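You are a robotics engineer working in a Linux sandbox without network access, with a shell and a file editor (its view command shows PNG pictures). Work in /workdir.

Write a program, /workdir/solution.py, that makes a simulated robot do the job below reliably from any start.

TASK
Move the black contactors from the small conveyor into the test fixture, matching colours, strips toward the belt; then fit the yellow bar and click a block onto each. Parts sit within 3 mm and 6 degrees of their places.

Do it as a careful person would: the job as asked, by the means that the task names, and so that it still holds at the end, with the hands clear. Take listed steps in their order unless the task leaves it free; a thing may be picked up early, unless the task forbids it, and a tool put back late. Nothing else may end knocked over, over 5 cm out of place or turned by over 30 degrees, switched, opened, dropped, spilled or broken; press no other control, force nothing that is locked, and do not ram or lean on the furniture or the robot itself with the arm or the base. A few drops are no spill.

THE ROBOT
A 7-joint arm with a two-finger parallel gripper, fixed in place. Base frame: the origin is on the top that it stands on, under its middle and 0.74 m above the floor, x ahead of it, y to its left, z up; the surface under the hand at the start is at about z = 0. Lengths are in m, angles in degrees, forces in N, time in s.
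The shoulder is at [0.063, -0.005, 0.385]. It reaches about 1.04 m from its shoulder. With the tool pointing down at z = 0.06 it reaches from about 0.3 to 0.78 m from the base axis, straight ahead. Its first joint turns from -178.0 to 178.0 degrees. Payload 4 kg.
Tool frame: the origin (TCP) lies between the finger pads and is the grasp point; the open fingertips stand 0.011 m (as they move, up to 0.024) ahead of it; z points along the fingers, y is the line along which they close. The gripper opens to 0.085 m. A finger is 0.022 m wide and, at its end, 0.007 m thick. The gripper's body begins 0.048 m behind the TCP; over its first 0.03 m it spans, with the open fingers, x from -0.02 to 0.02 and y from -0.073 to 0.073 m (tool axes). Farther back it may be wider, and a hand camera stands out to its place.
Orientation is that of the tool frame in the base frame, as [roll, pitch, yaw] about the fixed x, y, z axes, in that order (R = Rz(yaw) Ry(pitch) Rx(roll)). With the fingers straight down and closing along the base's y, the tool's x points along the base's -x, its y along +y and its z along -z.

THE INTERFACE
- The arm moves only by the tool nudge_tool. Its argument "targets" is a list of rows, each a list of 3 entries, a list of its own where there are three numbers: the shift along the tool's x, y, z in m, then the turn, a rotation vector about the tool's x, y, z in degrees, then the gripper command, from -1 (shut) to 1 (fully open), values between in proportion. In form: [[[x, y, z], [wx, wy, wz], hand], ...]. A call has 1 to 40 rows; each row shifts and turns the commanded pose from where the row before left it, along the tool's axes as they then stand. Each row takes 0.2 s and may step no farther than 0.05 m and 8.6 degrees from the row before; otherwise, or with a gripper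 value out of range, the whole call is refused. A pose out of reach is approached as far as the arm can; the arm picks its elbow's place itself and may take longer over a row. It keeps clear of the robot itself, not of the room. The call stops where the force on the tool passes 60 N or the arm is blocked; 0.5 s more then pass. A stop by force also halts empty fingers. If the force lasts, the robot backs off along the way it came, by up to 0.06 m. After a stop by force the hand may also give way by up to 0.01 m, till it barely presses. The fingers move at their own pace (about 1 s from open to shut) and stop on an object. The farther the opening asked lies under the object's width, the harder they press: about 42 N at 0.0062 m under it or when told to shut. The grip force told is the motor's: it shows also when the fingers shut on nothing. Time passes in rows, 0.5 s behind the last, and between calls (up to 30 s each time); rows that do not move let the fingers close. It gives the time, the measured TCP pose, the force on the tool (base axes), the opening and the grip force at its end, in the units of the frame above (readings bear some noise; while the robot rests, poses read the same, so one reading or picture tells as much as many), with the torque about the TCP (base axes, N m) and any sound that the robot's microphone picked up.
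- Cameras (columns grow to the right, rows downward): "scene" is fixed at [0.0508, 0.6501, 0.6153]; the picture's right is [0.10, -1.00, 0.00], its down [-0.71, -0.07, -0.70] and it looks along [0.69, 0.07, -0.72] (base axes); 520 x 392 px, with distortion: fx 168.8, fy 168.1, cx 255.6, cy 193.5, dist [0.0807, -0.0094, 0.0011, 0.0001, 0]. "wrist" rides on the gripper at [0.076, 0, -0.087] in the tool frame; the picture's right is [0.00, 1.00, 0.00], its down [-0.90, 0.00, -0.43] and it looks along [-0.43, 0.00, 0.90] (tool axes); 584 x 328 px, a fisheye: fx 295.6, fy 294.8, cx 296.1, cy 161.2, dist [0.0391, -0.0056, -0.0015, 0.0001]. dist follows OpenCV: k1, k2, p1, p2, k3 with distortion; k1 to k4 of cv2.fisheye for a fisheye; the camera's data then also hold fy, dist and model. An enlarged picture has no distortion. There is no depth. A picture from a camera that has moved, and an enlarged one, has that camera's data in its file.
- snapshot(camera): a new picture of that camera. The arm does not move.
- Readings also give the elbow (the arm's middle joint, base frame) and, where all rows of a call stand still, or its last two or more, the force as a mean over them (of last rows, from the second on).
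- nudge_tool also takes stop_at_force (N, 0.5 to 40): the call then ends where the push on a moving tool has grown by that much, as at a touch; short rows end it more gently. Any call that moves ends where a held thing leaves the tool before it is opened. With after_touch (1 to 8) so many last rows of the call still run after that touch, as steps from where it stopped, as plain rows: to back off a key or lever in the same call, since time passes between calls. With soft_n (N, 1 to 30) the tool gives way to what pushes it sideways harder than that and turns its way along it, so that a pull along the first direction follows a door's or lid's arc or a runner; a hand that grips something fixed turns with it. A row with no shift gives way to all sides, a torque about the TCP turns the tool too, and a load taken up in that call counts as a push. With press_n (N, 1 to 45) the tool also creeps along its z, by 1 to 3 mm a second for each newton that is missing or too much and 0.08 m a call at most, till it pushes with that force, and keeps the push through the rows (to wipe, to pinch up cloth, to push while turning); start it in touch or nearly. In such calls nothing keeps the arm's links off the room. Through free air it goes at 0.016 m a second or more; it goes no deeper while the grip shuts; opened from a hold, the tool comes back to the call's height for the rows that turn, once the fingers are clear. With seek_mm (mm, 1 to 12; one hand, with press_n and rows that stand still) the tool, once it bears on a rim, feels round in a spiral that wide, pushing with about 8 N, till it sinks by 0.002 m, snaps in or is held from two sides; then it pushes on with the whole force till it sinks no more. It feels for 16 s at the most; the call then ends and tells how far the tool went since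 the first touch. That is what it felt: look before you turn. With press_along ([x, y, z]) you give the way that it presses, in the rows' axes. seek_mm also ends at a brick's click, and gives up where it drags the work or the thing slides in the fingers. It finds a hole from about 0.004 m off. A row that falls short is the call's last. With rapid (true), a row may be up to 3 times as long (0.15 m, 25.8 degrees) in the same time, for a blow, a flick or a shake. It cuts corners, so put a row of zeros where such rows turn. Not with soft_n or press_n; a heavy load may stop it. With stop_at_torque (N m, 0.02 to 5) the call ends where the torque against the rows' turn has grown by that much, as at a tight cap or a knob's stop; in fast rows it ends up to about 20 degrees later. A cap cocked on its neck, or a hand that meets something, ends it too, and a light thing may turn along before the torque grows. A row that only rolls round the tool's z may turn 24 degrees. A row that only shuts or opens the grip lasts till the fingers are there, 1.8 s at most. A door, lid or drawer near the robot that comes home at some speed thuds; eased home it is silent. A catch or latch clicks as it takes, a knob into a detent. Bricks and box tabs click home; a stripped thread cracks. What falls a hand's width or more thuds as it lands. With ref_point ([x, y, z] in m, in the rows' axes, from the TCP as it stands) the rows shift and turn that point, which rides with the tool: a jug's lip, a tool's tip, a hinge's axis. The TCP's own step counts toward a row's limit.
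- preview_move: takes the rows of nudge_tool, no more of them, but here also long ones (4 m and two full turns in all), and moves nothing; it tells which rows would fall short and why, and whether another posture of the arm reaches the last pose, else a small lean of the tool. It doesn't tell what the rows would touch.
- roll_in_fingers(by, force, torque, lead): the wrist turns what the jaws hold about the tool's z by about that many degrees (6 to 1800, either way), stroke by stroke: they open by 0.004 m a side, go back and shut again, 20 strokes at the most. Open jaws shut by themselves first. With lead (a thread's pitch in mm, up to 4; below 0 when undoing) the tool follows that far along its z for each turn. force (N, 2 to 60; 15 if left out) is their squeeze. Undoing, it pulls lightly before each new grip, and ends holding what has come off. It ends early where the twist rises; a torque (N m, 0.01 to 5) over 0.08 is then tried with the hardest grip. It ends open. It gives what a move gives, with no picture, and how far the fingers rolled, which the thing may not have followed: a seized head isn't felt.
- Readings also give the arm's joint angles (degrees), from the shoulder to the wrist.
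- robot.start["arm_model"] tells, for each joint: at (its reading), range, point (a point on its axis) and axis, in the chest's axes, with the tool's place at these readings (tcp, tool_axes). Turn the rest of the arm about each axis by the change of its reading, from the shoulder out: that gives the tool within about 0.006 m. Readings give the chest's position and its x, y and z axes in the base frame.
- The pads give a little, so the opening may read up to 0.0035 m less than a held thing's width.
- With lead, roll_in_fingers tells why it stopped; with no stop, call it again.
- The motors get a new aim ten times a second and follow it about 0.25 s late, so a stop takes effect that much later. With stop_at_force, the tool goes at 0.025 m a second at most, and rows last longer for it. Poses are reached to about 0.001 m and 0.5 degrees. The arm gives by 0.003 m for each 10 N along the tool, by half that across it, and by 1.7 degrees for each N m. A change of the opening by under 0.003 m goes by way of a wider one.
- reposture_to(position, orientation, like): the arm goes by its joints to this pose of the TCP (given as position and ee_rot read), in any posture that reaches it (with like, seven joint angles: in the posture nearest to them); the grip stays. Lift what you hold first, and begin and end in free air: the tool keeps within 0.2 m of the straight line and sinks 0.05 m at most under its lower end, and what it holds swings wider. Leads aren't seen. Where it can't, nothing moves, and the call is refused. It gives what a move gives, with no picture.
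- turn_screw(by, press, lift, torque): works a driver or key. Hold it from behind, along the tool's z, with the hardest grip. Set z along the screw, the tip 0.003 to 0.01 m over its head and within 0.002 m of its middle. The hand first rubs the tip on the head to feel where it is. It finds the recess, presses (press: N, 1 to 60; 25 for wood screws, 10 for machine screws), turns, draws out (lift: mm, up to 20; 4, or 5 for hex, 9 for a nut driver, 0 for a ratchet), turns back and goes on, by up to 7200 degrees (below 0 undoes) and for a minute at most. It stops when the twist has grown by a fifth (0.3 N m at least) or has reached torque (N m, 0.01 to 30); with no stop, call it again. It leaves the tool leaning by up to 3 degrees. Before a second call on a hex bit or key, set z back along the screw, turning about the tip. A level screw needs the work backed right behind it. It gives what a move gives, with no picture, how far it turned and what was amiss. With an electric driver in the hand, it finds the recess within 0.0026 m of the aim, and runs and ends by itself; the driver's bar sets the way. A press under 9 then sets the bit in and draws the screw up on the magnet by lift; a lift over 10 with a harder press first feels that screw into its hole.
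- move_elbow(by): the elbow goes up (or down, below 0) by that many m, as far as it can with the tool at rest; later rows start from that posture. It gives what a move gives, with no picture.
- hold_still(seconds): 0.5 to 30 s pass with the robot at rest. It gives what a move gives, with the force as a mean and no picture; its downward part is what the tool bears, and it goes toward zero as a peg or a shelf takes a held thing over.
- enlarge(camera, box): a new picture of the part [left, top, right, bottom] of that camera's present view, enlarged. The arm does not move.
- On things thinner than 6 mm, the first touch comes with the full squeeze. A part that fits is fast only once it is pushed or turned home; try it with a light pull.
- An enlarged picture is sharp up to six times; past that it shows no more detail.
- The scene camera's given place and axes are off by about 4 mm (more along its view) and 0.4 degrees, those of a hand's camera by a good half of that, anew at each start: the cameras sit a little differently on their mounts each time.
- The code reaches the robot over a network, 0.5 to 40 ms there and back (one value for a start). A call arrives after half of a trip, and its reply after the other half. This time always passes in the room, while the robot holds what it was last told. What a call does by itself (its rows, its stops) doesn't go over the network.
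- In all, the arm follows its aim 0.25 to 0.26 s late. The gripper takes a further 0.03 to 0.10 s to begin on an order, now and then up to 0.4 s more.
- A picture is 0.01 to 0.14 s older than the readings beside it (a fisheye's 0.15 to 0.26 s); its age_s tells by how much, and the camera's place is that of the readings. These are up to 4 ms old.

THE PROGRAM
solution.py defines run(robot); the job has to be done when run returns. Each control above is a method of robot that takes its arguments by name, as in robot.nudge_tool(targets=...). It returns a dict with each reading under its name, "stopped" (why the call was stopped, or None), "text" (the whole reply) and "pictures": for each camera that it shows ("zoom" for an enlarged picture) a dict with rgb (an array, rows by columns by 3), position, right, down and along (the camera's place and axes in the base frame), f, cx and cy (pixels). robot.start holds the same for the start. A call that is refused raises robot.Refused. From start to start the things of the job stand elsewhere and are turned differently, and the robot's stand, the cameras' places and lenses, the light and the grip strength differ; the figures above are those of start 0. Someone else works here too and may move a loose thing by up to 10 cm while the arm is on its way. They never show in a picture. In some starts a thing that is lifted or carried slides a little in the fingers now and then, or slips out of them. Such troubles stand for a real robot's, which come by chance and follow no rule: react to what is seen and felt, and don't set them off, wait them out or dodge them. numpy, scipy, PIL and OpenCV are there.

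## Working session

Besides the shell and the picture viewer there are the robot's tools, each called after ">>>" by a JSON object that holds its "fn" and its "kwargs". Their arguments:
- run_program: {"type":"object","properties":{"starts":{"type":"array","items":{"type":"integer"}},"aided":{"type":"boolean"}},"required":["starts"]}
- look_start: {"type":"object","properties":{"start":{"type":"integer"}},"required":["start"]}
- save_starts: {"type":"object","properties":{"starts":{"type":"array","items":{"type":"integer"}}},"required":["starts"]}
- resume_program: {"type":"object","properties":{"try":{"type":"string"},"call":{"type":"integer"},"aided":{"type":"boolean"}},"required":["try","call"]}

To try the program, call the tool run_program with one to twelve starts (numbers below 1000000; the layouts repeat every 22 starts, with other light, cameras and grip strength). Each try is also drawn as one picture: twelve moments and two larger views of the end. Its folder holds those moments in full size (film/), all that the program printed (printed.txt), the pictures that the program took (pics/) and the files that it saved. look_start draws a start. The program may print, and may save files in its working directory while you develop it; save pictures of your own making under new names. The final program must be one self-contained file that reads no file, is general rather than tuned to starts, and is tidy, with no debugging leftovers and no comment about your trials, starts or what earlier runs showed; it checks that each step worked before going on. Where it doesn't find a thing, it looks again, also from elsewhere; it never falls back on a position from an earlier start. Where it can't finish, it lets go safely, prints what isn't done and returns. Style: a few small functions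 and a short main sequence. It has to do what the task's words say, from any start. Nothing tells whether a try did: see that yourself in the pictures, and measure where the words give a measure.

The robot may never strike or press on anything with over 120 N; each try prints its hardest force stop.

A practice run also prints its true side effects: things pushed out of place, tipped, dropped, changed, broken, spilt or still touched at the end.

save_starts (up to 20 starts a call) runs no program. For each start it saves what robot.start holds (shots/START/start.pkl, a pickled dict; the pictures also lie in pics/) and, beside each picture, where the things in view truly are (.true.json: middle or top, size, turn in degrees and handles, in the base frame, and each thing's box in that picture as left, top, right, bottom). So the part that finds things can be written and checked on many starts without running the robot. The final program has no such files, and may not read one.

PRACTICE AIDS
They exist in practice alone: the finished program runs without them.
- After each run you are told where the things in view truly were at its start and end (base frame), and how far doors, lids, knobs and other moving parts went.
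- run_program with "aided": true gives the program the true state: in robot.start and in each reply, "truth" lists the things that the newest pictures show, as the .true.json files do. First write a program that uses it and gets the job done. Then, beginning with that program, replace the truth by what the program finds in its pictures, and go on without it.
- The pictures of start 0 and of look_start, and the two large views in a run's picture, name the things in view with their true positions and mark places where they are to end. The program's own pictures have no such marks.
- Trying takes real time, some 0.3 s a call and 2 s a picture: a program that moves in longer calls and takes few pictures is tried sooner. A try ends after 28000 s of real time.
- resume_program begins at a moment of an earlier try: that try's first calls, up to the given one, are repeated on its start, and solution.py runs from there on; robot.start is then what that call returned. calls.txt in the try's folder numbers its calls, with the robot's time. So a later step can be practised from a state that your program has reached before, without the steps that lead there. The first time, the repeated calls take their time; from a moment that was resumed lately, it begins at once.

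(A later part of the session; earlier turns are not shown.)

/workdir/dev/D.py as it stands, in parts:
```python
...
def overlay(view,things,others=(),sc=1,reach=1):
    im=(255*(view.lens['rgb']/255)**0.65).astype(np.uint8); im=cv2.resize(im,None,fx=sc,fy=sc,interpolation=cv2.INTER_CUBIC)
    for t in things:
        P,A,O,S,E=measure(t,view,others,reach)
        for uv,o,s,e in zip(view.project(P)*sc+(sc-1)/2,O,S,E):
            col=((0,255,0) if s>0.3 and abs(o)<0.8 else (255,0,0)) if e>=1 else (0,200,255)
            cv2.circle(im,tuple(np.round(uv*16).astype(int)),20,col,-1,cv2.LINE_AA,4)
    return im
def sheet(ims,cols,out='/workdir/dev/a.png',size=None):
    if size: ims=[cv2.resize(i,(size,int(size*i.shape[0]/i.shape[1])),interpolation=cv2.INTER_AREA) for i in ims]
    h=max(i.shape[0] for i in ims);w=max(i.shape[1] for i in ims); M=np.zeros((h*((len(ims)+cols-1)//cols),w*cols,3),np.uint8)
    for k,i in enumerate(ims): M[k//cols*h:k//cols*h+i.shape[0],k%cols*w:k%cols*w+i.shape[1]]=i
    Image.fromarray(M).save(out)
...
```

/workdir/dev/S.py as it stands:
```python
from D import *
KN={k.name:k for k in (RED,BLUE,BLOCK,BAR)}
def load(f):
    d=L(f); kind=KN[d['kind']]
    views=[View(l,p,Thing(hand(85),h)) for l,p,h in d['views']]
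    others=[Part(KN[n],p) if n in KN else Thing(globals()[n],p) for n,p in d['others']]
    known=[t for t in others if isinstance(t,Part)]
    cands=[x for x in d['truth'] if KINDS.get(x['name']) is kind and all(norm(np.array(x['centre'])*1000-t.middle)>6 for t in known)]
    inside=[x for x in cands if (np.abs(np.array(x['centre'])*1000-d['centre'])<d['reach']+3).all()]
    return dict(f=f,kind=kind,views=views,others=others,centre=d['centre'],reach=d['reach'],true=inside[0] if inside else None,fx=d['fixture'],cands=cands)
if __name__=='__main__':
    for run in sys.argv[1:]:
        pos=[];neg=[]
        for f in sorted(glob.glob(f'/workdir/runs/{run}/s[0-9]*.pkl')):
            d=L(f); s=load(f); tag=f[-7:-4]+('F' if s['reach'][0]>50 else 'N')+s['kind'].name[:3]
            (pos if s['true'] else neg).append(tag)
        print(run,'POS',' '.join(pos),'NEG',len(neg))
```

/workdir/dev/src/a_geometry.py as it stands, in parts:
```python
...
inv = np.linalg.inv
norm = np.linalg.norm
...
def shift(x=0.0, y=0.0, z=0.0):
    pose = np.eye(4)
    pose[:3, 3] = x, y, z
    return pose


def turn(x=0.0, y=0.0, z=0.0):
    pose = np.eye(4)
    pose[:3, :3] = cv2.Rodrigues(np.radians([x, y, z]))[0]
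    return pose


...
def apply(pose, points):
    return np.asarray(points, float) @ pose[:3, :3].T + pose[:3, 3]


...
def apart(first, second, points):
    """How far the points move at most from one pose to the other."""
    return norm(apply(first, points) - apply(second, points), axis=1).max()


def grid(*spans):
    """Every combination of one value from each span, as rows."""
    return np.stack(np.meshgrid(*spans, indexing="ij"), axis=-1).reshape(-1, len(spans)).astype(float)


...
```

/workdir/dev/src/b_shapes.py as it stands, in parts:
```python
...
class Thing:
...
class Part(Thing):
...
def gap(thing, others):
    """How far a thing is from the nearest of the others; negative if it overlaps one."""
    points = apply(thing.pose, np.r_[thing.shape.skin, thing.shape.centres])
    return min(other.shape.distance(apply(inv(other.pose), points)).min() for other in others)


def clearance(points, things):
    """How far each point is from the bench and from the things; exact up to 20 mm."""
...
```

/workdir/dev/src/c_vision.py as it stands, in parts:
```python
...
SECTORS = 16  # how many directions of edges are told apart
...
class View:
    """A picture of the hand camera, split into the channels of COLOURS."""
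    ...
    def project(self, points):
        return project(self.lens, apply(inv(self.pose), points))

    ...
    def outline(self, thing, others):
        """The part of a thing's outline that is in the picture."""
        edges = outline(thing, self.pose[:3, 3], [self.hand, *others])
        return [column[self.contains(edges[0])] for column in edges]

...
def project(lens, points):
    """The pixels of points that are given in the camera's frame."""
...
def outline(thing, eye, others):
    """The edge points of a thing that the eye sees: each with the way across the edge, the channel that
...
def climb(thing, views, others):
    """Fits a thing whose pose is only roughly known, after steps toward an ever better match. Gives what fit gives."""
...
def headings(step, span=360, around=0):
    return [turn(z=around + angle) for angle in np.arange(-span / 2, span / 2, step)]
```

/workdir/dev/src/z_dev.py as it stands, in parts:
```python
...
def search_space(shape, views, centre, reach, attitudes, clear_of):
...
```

```bash
cd /workdir; cat dev/D.py; cat dev/t34.py; ls runs | tail -20; python3 dev/S.py 021_start4 021_start10 021_start11 021_start12 021_start13 021_start14 2>&1 | tail
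```

```text
import glob,pickle,json,time,sys,os
from PIL import Image
for f in sorted(glob.glob('/workdir/dev/src/[a-y]_*.py')): exec(compile(open(f).read(),f,'exec'))
np.set_printoptions(precision=2,suppress=True,linewidth=160)
def L(f): return pickle.load(open(f,'rb'))
def tool(p):
    T=np.eye(4); T[:3,:3]=Rotation.from_euler('xyz',p['rot'],degrees=True).as_matrix(); T[:3,3]=np.array(p['tcp'])*1000; return T
def desc(T): return f"{np.round(T[:3,3],2)} yaw {bearing(T[:3,0]):.2f} tilt {np.degrees(np.arccos(np.clip(T[2,2],-1,1))):.1f}"
def overlay(view,things,others=(),sc=1,reach=1):
    im=(255*(view.lens['rgb']/255)**0.65).astype(np.uint8); im=cv2.resize(im,None,fx=sc,fy=sc,interpolation=cv2.INTER_CUBIC)
    for t in things:
        P,A,O,S,E=measure(t,view,others,reach)
        for uv,o,s,e in zip(view.project(P)*sc+(sc-1)/2,O,S,E):
            col=((0,255,0) if s>0.3 and abs(o)<0.8 else (255,0,0)) if e>=1 else (0,200,255)
            cv2.circle(im,tuple(np.round(uv*16).astype(int)),20,col,-1,cv2.LINE_AA,4)
    return im
def sheet(ims,cols,out='/workdir/dev/a.png',size=None):
    if size: ims=[cv2.resize(i,(size,int(size*i.shape[0]/i.shape[1])),interpolation=cv2.INTER_AREA) for i in ims]
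    h=max(i.shape[0] for i in ims);w=max(i.shape[1] for i in ims); M=np.zeros((h*((len(ims)+cols-1)//cols),w*cols,3),np.uint8)
    for k,i in enumerate(ims): M[k//cols*h:k//cols*h+i.shape[0],k%cols*w:k%cols*w+i.shape[1]]=i
    Image.fromarray(M).save(out)
def log(*a,**k): pass
def things(n):
    T={}
    for f in glob.glob(f'/workdir/shots/{n}/pics/*.true.json'):
        t=json.load(open(f))
        for x in (t if isinstance(t,list) else t.get('things',t)): T[(x['name'],tuple(x['centre']))]=x
    return list(T.values())
KINDS={'mini contactor':RED,'low volt contactor':BLUE,'clamping bar':BAR,'auxiliary block':BLOCK}
def true_part(x):
    c=np.array(x['centre'])*1000; return Part(KINDS[x['name']],shift(c[0],c[1],x['foot_top_z'][0]*1000)@turn(z=x['yaw']+90))
def true_cell(n):
    class R: start=L(f'/workdir/shots/{n}/start.pkl')
    cell=Cell(R); T=things(n); az=np.mean([bearing(x['centre']) for x in T if 'contactor' in x['name']]); h=round((az-50)/45)*45
    cell.set_fixture(turn(z=h)@shift(289.4,537.7)); cell.parts=[true_part(x) for x in T if x['name'] in KINDS]; return cell
def readings(run):
    out={}
    for l in open(f'/workdir/runs/{run}/joints.txt'):
        c=int(l.split()[0]); g=re.findall(r'\[([^\]]*)\]',l); f=lambda s:[float(v) for v in s.split(',')]
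        out[c]=(tool({'tcp':f(g[0]),'rot':f(g[1])}),float(l.split(']')[3].split()[0])*1000)
    return out
def pic(run,c):
    r=L(f'/workdir/runs/{run}/v{c:03d}.pkl'); return list(r['pictures'].values())[0],r.get('truth')
NOM=shift(76,0,-87)@turn(y=-25.43)@turn(z=90)
def getview(run,c,mount=np.eye(4)):
    R=readings(run); T,gap=R[max(k for k in R if k<c)]; return View(pic(run,c)[0],T@NOM@mount,Thing(hand(round(gap)),T))
import re
from drops import *
from t22 import setup
def sight(kind,views,centre,reach,others,K=6):
    sketch=kind.shape.sketch
    tips = [turn(*tip) for tip in 22 * np.r_[np.zeros((1, 2)), np.eye(2), -np.eye(2)]]
    attitudes = [heading @ tip @ face for face in (turn(), *kind.faces) for tip in tips for heading in headings(20)]
    parts, points = [], sketch.edges[0]
    for pose in search_space(sketch, views, centre, np.array(reach), attitudes, others):
        novel = all(apart(pose, part.pose @ turn(z=spin), points) > 0.45 * sketch.radius for part in parts for spin in kind.turns)
        if len(parts) < K and novel and clearance(apply(pose, points), others).min() > -10:
            parts.append(Part(kind, pose))
    return sorted(((climb(part, views, others), r, part) for r,part in enumerate(parts)), key=lambda match: -match[0])
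if __name__=='__main__':
  mode=sys.argv[1]
  for i in map(int,sys.argv[2:]):
    s=S[i]; far,near,others=setup(s); true=np.array(s['true']['centre'])*1000; kind=s['kind']
    if mode=='far': res=sight(kind,far,s['where']*[1,1,0]+[0,0,58],(90,90,52),others)
    else: res=sight(kind,near,true+np.random.default_rng(i).uniform(-10,10,3),(20,20,20),others)
    print(i,kind.name[:5],'tilt',s['true']['tilt'],' | '.join('%.2f#%d d%.0f t%.0f g%.0f'%(q,r,norm(th.middle-true),tilt(th.pose),gap(th,others)) for q,r,th in res[:4]),flush=True)
    pickle.dump([(r[0],r[-1].pose) for r in res],open(f'/workdir/dev/cache_{mode}{i}.pkl','wb'))
018_start2
018_start4
019_start0
019_start3
019_start5
019_start6
019_start7
019_start8
020_start1
020_start13
020_start17
020_start2
020_start4
020_start9
021_start10
021_start11
021_start12
021_start13
021_start14
021_start4
021_start4 POS 066Fblu 072Nblu 173Fbar 179Nbar 239Fblo 245Nblo NEG 0
021_start10 POS 186Fblo 192Nblo 335Fblo 341Nblo NEG 17
021_start11 POS 147Fbar 153Nbar 247Fblo 254Nblo 400Fblo NEG 34
021_start12 POS 053Fblu 065Nblu 140Fred 146Nred 152Fblu 158Nblu 235Fblu 241Nblu 254Fblu 260Nblu NEG 1
021_start13 POS 266Fblo 328Fblo 340Fblo 346Nblo 395Fblo NEG 41
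021_start14 POS 113Fred 119Nred 213Fbar 219Nbar 249Fblo 261Nblo 300Fblo 306Nblo NEG 7
```

```bash
cd /workdir; cat > dev/t35.py <<'P'
from S import *
import D as DD
MASK=float(os.environ.get('MASK',0))
def edge_maps(self, points, spread, known=()):
    pixels = self.project(points).astype(np.float32)
    size = (2 * int(spread * self.lens["f"] / norm(points.mean((0, 1)) - self.pose[:3, 3])) + 1,) * 2
    disc = cv2.getStructuringElement(cv2.MORPH_ELLIPSE, size)
    down, right = np.gradient(cv2.GaussianBlur(self.channels, (0, 0), 0.8), axis=(0, 1))
    strength, angle = np.clip((np.hypot(right, down) - 0.04) / 0.12, 0, 1), np.arctan2(down, right)
    if MASK:
        mask=np.ones(strength.shape[:2],np.float32)
        for t in self.known:
            for uv in self.project(self.outline(t,self.known)[0]):
                cv2.circle(mask,tuple(np.round(uv).astype(int)),int(os.environ.get('R',3)),1-MASK,-1)
        strength=strength*mask[...,None]
    layers = [strength * np.clip((np.cos(angle - 2 * np.pi * sector / SECTORS) - 0.88) / 0.08, 0, 1)
              for sector in range(SECTORS)]
    layers = np.array([cv2.blur(cv2.dilate(cv2.blur(layer, (2, 2)), disc), size) for layer in layers])
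    @functools.lru_cache(None)
    def edge_map(channel, sector, signed):
        edges = layers[..., channel]
        rising, falling = edges[sector], edges[sector - SECTORS // 2]
        shown = np.maximum(rising, 0.5 * falling * (channel == 0)) if signed else 0.7 * np.maximum(rising, falling)
        return cv2.remap((50 * (shown - edges.mean(0))).astype(np.int16), pixels, None, cv2.INTER_NEAREST)
    return edge_map
View.edge_maps=edge_maps
def sight(kind,views,centre,reach,others,K=6):
    sketch=kind.shape.sketch
    for v in views: v.known=others
    tips = [turn(*tip) for tip in 22 * np.r_[np.zeros((1, 2)), np.eye(2), -np.eye(2)]]
    attitudes = [heading @ tip @ face for face in (turn(), *kind.faces) for tip in tips for heading in headings(20)]
    parts, points = [], sketch.edges[0]
    for pose in search_space(sketch, views, centre, np.array(reach), attitudes, others):
        novel = all(apart(pose, part.pose @ turn(z=spin), points) > 0.45 * sketch.radius for part in parts for spin in kind.turns)
        if len(parts) < K and novel and clearance(apply(pose, points), others).min() > -10:
            parts.append(Part(kind, pose))
    return sorted(((climb(part, views, others), r, part) for r,part in enumerate(parts)), key=lambda match: -match[0])
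if __name__=='__main__':
  for a in sys.argv[1:]:
    st,c=a.split(':'); s=load(f'/workdir/runs/021_start{st}/s{c}.pkl'); t0=time.time()
    true=np.array(s['true']['centre'])*1000 if s['true'] else np.zeros(3)
    res=sight(s['kind'],s['views'],s['centre'],s['reach'],s['others'])
    print(a,s['kind'].name[:5],apply(inv(s['fx']),true).round(),s['true'] and s['true']['tilt'],'%.0fs'%(time.time()-t0),' | '.join('%.2f#%d d%.0f g%.0f'%(q,r,min(999,norm(th.middle-true)),gap(th,s['others'])) for q,r,th in res[:6]),flush=True)
P
export OMP_NUM_THREADS=1; A="4:239 10:186 10:335 11:247 11:400 13:266 13:328 13:340 13:395 14:249 14:300"
(MASK=0 python3 dev/t35.py $A > /tmp/m0.txt 2>&1 &) ; MASK=0.8 python3 dev/t35.py $A > /tmp/m1.txt 2>&1; sleep 5; cat /tmp/m0.txt; echo; cat /tmp/m1.txt
```

```text
4:239 block [  29. -197.   24.] 90 59s 0.55#4 d1 g1 | 0.47#2 d71 g-14 | 0.42#5 d4 g-1 | 0.37#1 d4 g-1 | 0.24#3 d74 g-13 | 0.20#0 d71 g-0
10:186 block [-166. -247.   12.] 0 58s 0.56#2 d0 g35 | 0.51#3 d3 g30 | 0.39#0 d3 g38 | 0.37#5 d7 g31 | 0.35#1 d9 g30 | 0.35#4 d5 g31
10:335 block [-309.  -67.   12.] 0 56s 0.64#0 d1 g196 | 0.64#1 d1 g196 | 0.39#4 d7 g195 | 0.38#2 d5 g194 | 0.34#3 d12 g186 | 0.31#5 d12 g192
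11:247 block [-185. -307.   14.] 90 37s 0.38#1 d3 g28 | 0.38#3 d3 g28 | 0.33#2 d4 g31 | 0.31#5 d3 g28 | 0.28#0 d9 g32 | 0.22#4 d10 g26
11:400 block [ 58. -29.  14.] 90 49s 0.40#4 d81 g-15 | 0.23#1 d71 g-8 | 0.23#3 d96 g-6 | 0.22#5 d96 g7 | 0.20#2 d87 g-6 | 0.19#0 d72 g-9
13:266 block [-138. -281.   12.] 0 37s 0.37#5 d95 g46 | 0.36#1 d76 g34 | 0.34#4 d96 g50 | 0.28#3 d87 g40 | 0.27#2 d93 g46 | 0.21#0 d80 g36
13:328 block [-138. -281.   12.] 0 33s 0.35#1 d88 g43 | 0.34#4 d92 g42 | 0.34#2 d81 g32 | 0.32#3 d79 g27 | 0.28#5 d93 g46 | 0.24#0 d89 g43
13:340 block [ -23. -300.   12.] 0 36s 0.50#1 d2 g69 | 0.50#0 d2 g69 | 0.27#2 d14 g60 | 0.20#5 d164 g-8 | 0.18#3 d172 g8 | 0.17#4 d167 g8
13:395 block [-138. -281.   12.] 0 32s 0.38#3 d91 g42 | 0.35#5 d94 g45 | 0.32#1 d86 g42 | 0.30#4 d87 g42 | 0.28#0 d81 g31 | 0.27#2 d82 g36
14:249 block [-89. -78.  12.] 0 38s 0.33#2 d78 g-5 | 0.31#3 d3 g15 | 0.27#5 d78 g-3 | 0.24#1 d83 g-4 | 0.20#4 d58 g2 | 0.19#0 d76 g-3
14:300 block [ 10. -99.  77.] 155 52s 0.64#5 d2 g-0 | 0.26#2 d86 g-4 | 0.23#3 d50 g-9 | 0.21#0 d46 g-15 | 0.18#1 d51 g-2 | 0.16#4 d50 g-3

4:239 block [  29. -197.   24.] 90 61s 0.55#1 d1 g1 | 0.39#5 d6 g-2 | 0.38#2 d6 g-2 | 0.37#3 d4 g-1 | 0.31#0 d32 g-6 | 0.29#4 d14 g-2
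10:186 block [-166. -247.   12.] 0 61s 0.56#2 d0 g35 | 0.51#3 d3 g30 | 0.39#0 d3 g38 | 0.37#5 d7 g31 | 0.35#1 d9 g30 | 0.35#4 d5 g31
10:335 block [-309.  -67.   12.] 0 53s 0.64#0 d1 g196 | 0.64#1 d1 g196 | 0.39#4 d7 g195 | 0.38#2 d5 g194 | 0.34#3 d12 g186 | 0.31#5 d12 g192
11:247 block [-185. -307.   14.] 90 37s 0.38#1 d3 g28 | 0.34#3 d3 g28 | 0.33#2 d4 g31 | 0.31#5 d3 g28 | 0.28#0 d9 g32 | 0.23#4 d8 g28
11:400 block [ 58. -29.  14.] 90 44s 0.43#0 d4 g8 | 0.43#3 d4 g8 | 0.39#1 d3 g7 | 0.34#5 d8 g-4 | 0.33#2 d26 g-6 | 0.22#4 d68 g-2
13:266 block [-138. -281.   12.] 0 40s 0.37#5 d95 g46 | 0.36#1 d76 g34 | 0.34#4 d96 g50 | 0.28#3 d87 g40 | 0.27#2 d93 g46 | 0.21#0 d80 g36
13:328 block [-138. -281.   12.] 0 36s 0.36#5 d79 g26 | 0.35#1 d88 g43 | 0.34#4 d92 g42 | 0.34#2 d81 g32 | 0.32#3 d79 g27 | 0.24#0 d89 g43
13:340 block [ -23. -300.   12.] 0 36s 0.50#1 d2 g69 | 0.50#0 d2 g69 | 0.49#3 d2 g69 | 0.46#5 d1 g71 | 0.27#2 d14 g60 | 0.27#4 d3 g66
13:395 block [-138. -281.   12.] 0 31s 0.38#3 d91 g42 | 0.35#5 d94 g45 | 0.32#1 d86 g42 | 0.30#4 d87 g42 | 0.28#0 d81 g31 | 0.27#2 d82 g36
14:249 block [-89. -78.  12.] 0 38s 0.42#1 d4 g6 | 0.41#2 d4 g6 | 0.32#4 d9 g4 | 0.32#5 d9 g4 | 0.31#0 d3 g15 | 0.27#3 d8 g19
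14:300 block [ 10. -99.  77.] 155 49s 0.31#1 d111 g-5 | 0.26#2 d86 g-4 | 0.25#3 d55 g6 | 0.23#5 d23 g2 | 0.23#0 d109 g-4 | 0.19#4 d97 g-4
```

```bash
cd /workdir; cat > dev/t36.py <<'P'
from S import *
ims=[]
for a in sys.argv[1:]:
    st,c=a.split(':'); s=load(f'/workdir/runs/021_start{st}/s{c}.pkl')
    print(a,apply(inv(s['fx']),s['centre']).round(),[(apply(inv(s['fx']),np.array(x['centre'])*1000).round(),x['tilt']) for x in s['cands']])
    for v in s['views']:
        im=overlay(v,[t for t in s['others'] if isinstance(t,Part)],s['others'])
        if s['true']:
            uv=v.project(np.array([s['true']['centre']])*1000)[0]; cv2.circle(im,tuple(uv.astype(int)),30,(255,0,255),1)
        ims.append(im)
sheet(ims,3,size=520)
P
python3 dev/t36.py 13:266 13:328 14:300
```

```text
13:266 [-127. -257.   58.] [(array([-138., -281.,   12.]), 0), (array([ -23., -300.,   12.]), 0)]
13:328 [-230. -257.   58.] [(array([-138., -281.,   12.]), 0), (array([ -23., -300.,   12.]), 0)]
14:300 [   2. -144.   58.] [(array([ 10., -99.,  77.]), 155)]
```

View /workdir/dev/a.png

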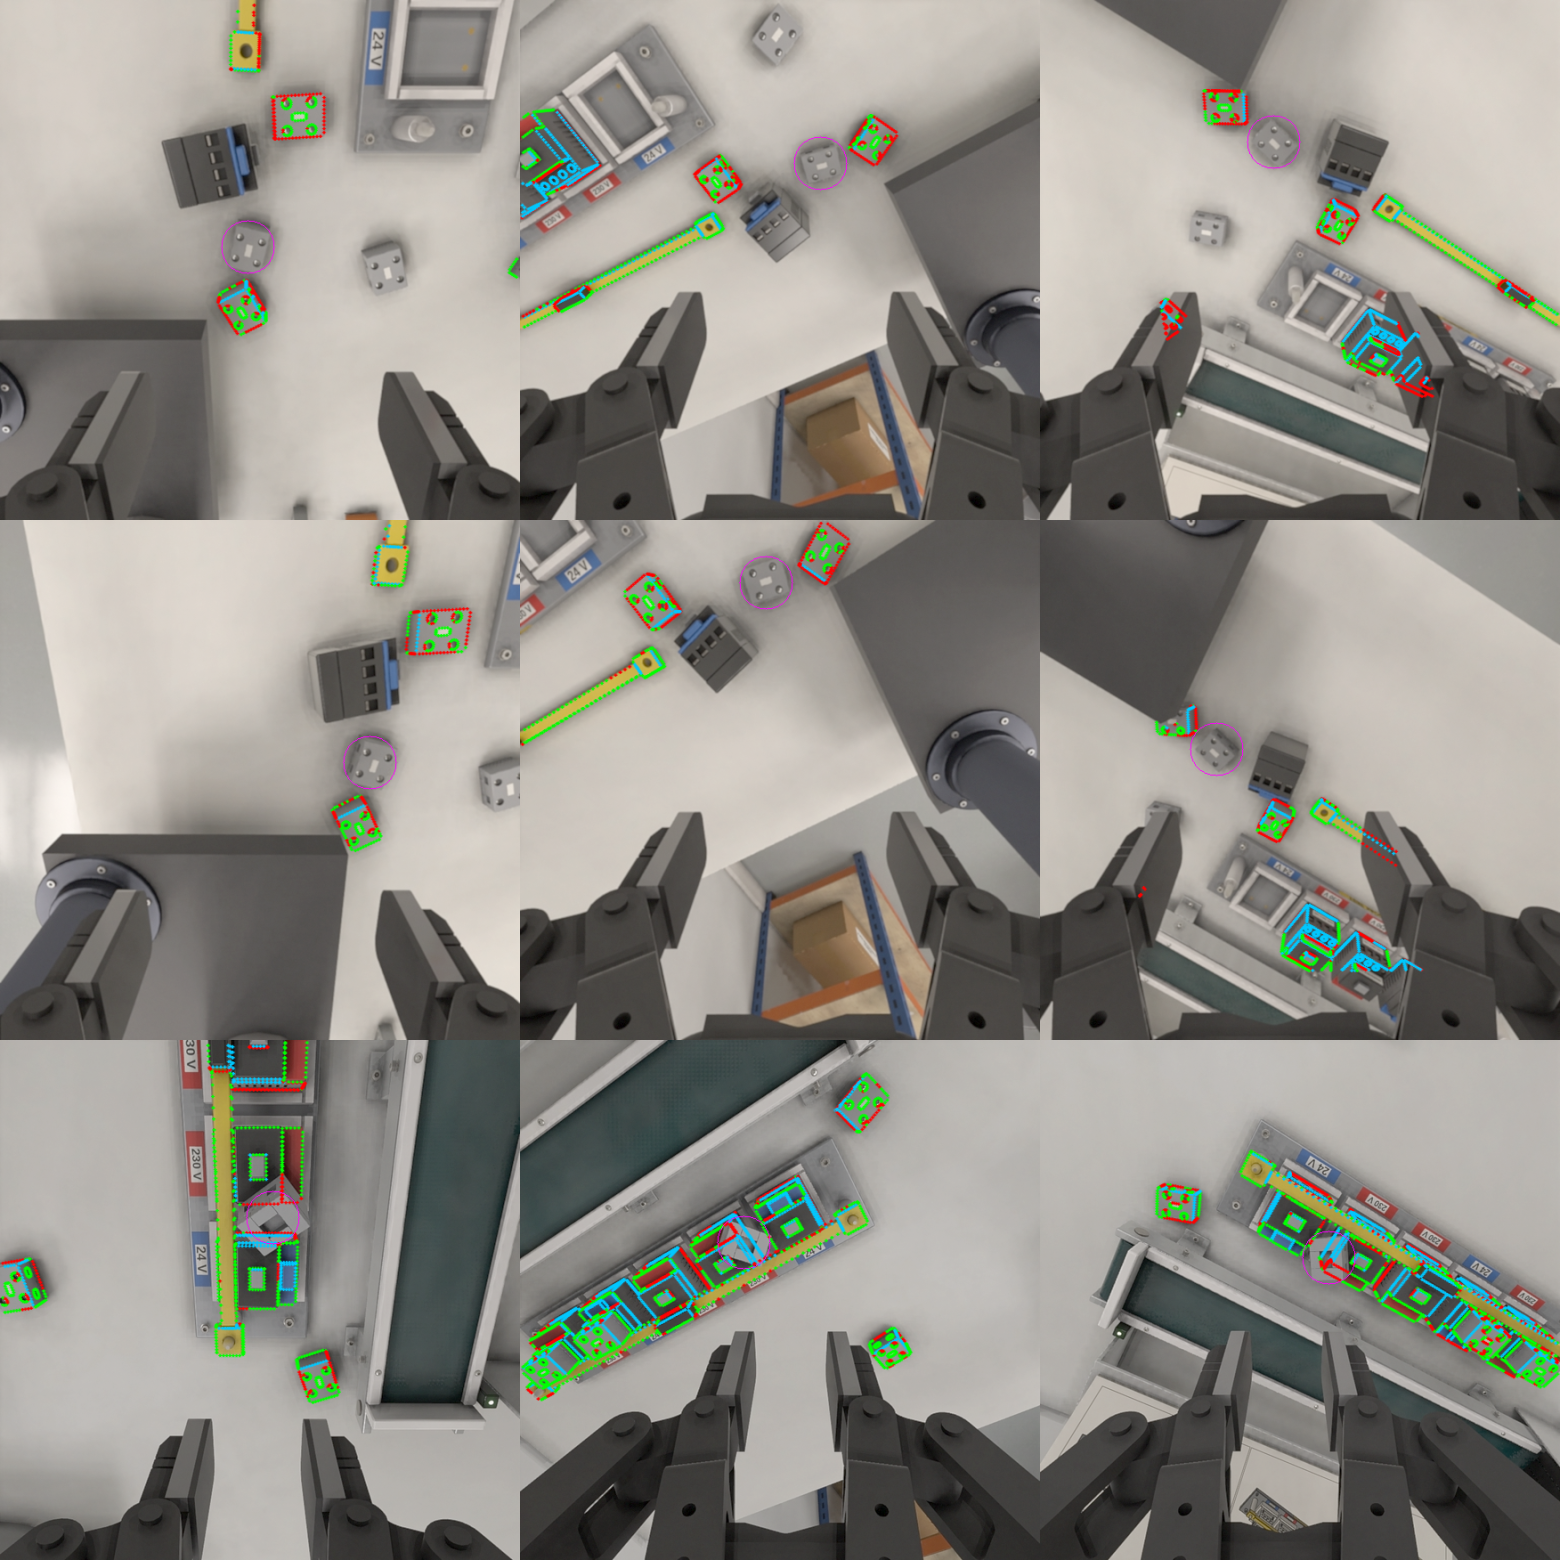

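```bash
cd /workdir; cat > dev/t37.py <<'P'
from S import *
def search_space(shape, views, centre, reach, attitudes, clear_of):
    cell = min(3, shape.radius / 13) * np.array([1, 1, 2])
    half, border = (reach / cell).astype(int), (shape.radius / cell).astype(int) + [5, 5, 1]
    space = centre + cell * grid(*(range(-count, count + 1) for count in half + border))
    size, inner = 2 * (half + border) + 1, 2 * half + 1
    layers = space.reshape(*size, 3).transpose(2, 0, 1, 3)
    maps = [view.edge_maps(layers.reshape(-1, size[1], 3), cell[0]) for view in views]

    def window(volume, start):
        (x, y, z), (far_x, far_y, far_z) = start, start + inner
        return volume.reshape(*layers.shape[:3], -1)[z:far_z, x:far_x, y:far_y]

    places, matches = window(layers, border).reshape(-1, 3), []
    free = clearance(places, clear_of) > 0.3 * np.ptp(shape.corners, axis=0).min()
    tile = np.round((places - centre)[:, :2] / 60) @ [1, 100]
    tiles = [np.flatnonzero(free & (tile == number)) for number in np.unique(tile[free])]
    for attitude in attitudes:
        centred, score, weight = attitude @ shift(*-shape.middle), np.zeros((*inner[[2, 0, 1]], 1), np.int16), 0
        for view, edge_map in zip(views, maps):
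            eye = view.pose[:3, 3]
            points, across, channels, signs = outline(Thing(shape, shift(*centre) @ centred), eye, [])
            level = centre[2] + cell[2] * np.round((points[:, 2:] - centre[2]) / cell[2])
            levelled = points + (eye - points) * (level - points[:, 2:]) / (eye[2] - points[:, 2:])
            starts = np.clip(np.round((levelled - centre) / cell).astype(int) + border, 0, 2 * border)
            rise = view.project(points + np.where(signs, signs, 1)[:, None] * across) - view.project(points)
            sectors = np.round(np.arctan2(rise[:, 1], rise[:, 0]) / (2 * np.pi) * SECTORS).astype(int) % SECTORS
            for start, *edge in zip(starts, channels, sectors, signs != 0):
                score += window(edge_map(*edge), start)
            weight += 20 + np.where(signs, 1, 0.7).sum()
        score = score.ravel()
        for tile in tiles:
            best = tile[score[tile].argmax()]
            matches.append((score[best] / weight, shift(*places[best]) @ centred))
    return sorted(matches, key=lambda match: -match[0])
def sight(kind,views,centre,reach,others,K=12):
    sketch=kind.shape.sketch
    tips = [turn(*tip) for tip in 22 * np.r_[np.zeros((1, 2)), np.eye(2), -np.eye(2)]]
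    attitudes = [heading @ tip @ face for face in (turn(), *kind.faces) for tip in tips for heading in headings(20)]
    parts, points, sc = [], sketch.edges[0], []
    for score,pose in search_space(sketch, views, centre, np.array(reach), attitudes, others):
        part=Part(kind,pose)
        near=[o for o in parts if norm((o.middle-part.middle)[:2])<45]
        if len(near)>=3: continue
        novel = all(apart(pose, o.pose @ turn(z=spin), points) > 0.45 * sketch.radius for o in near for spin in kind.turns)
        if novel and clearance(apply(pose, points), others).min() > -5:
            parts.append(part); sc.append(score)
        if len(parts)>=K: break
    return sorted(((climb(part, views, others), r, sc[r], part) for r,part in enumerate(parts)), key=lambda match: -match[0])
if __name__=='__main__':
  for a in sys.argv[1:]:
    st,c=a.split(':'); s=load(f'/workdir/runs/021_start{st}/s{c}.pkl'); t0=time.time()
    true=np.array(s['true']['centre'])*1000 if s['true'] else np.zeros(3)
    res=sight(s['kind'],s['views'],s['centre'],s['reach'],s['others'])
    print(a,s['kind'].name[:5],apply(inv(s['fx']),true).round(),s['true'] and s['true']['tilt'],'%.0fs'%(time.time()-t0),' | '.join('%.2f#%d s%.0f d%.0f g%.0f'%(q,r,sc,min(999,norm(th.middle-true)),gap(th,s['others'])) for q,r,sc,th in res[:7]),flush=True)
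P
export OMP_NUM_THREADS=1; 
(python3 dev/t37.py 4:239 10:186 10:335 11:247 11:400 > /tmp/m0.txt 2>&1 &) ; python3 dev/t37.py 13:266 13:328 13:340 14:249 14:300 > /tmp/m1.txt 2>&1; sleep 25; cat /tmp/m0.txt; echo; cat /tmp/m1.txt
```

```text
4:239 block [  29. -197.   24.] 90 55s 0.55#1 s11 d1 g1 | 0.51#3 s11 d113 g-3 | 0.50#4 s11 d71 g-6 | 0.46#7 s11 d69 g-10 | 0.42#2 s11 d4 g-1 | 0.37#0 s12 d4 g-1 | 0.37#9 s10 d99 g-5
10:186 block [-166. -247.   12.] 0 66s 0.56#2 s12 d0 g35 | 0.40#3 s10 d92 g-10 | 0.39#10 s7 d137 g-1 | 0.39#0 s13 d3 g38 | 0.36#4 s9 d93 g-11 | 0.35#1 s13 d9 g30 | 0.33#8 s8 d73 g-8
10:335 block [-309.  -67.   12.] 0 41s 0.64#0 s14 d1 g196 | 0.64#1 s14 d1 g196 | 0.38#2 s12 d5 g194 | 0.31#5 s9 d248 g29 | 0.30#4 s9 d250 g13 | 0.24#6 s6 d250 g44 | 0.22#11 s5 d229 g55
11:247 block [-185. -307.   14.] 90 48s 0.38#0 s11 d3 g28 | 0.33#2 s10 d4 g31 | 0.28#1 s10 d9 g32 | 0.27#5 s8 d72 g-10 | 0.17#8 s7 d126 g54 | 0.17#3 s9 d76 g-1 | 0.15#7 s7 d136 g47
11:400 block [ 58. -29.  14.] 90 69s 0.44#8 s11 d4 g8 | 0.32#4 s12 d123 g-6 | 0.24#9 s11 d77 g-3 | 0.24#11 s11 d37 g-3 | 0.24#2 s12 d109 g-16 | 0.23#1 s12 d96 g-6 | 0.22#3 s12 d96 g7

13:266 block [-138. -281.   12.] 0 48s 0.33#6 s10 d3 g16 | 0.28#9 s10 d7 g16 | 0.28#8 s10 d144 g-2 | 0.28#5 s11 d141 g8 | 0.27#2 s13 d93 g46 | 0.26#7 s10 d142 g-4 | 0.26#3 s11 d135 g1
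13:328 block [-138. -281.   12.] 0 66s 0.46#3 s11 d2 g15 | 0.43#4 s11 d2 g15 | 0.35#1 s13 d88 g43 | 0.34#2 s12 d81 g32 | 0.29#5 s11 d6 g15 | 0.24#0 s13 d89 g43 | 0.23#10 s8 d58 g-6
13:340 block [ -23. -300.   12.] 0 46s 0.50#1 s13 d2 g69 | 0.50#0 s14 d2 g69 | 0.49#5 s12 d2 g69 | 0.43#9 s10 d132 g-4 | 0.31#7 s11 d122 g-2 | 0.30#6 s11 d118 g14 | 0.28#10 s10 d135 g1
14:249 block [-89. -78.  12.] 0 58s 0.42#6 s12 d4 g6 | 0.34#8 s12 d87 g-5 | 0.33#2 s13 d78 g-5 | 0.33#9 s12 d41 g-3 | 0.31#3 s13 d3 g15 | 0.29#10 s12 d76 g-3 | 0.27#5 s12 d79 g-5
14:300 block [ 10. -99.  77.] 155 75s 0.64#4 s11 d2 g-0 | 0.63#9 s11 d2 g-0 | 0.35#5 s11 d52 g-3 | 0.34#1 s11 d102 g-5 | 0.33#6 s11 d96 g-5 | 0.31#7 s11 d77 g-11 | 0.29#8 s11 d138 g-1
```

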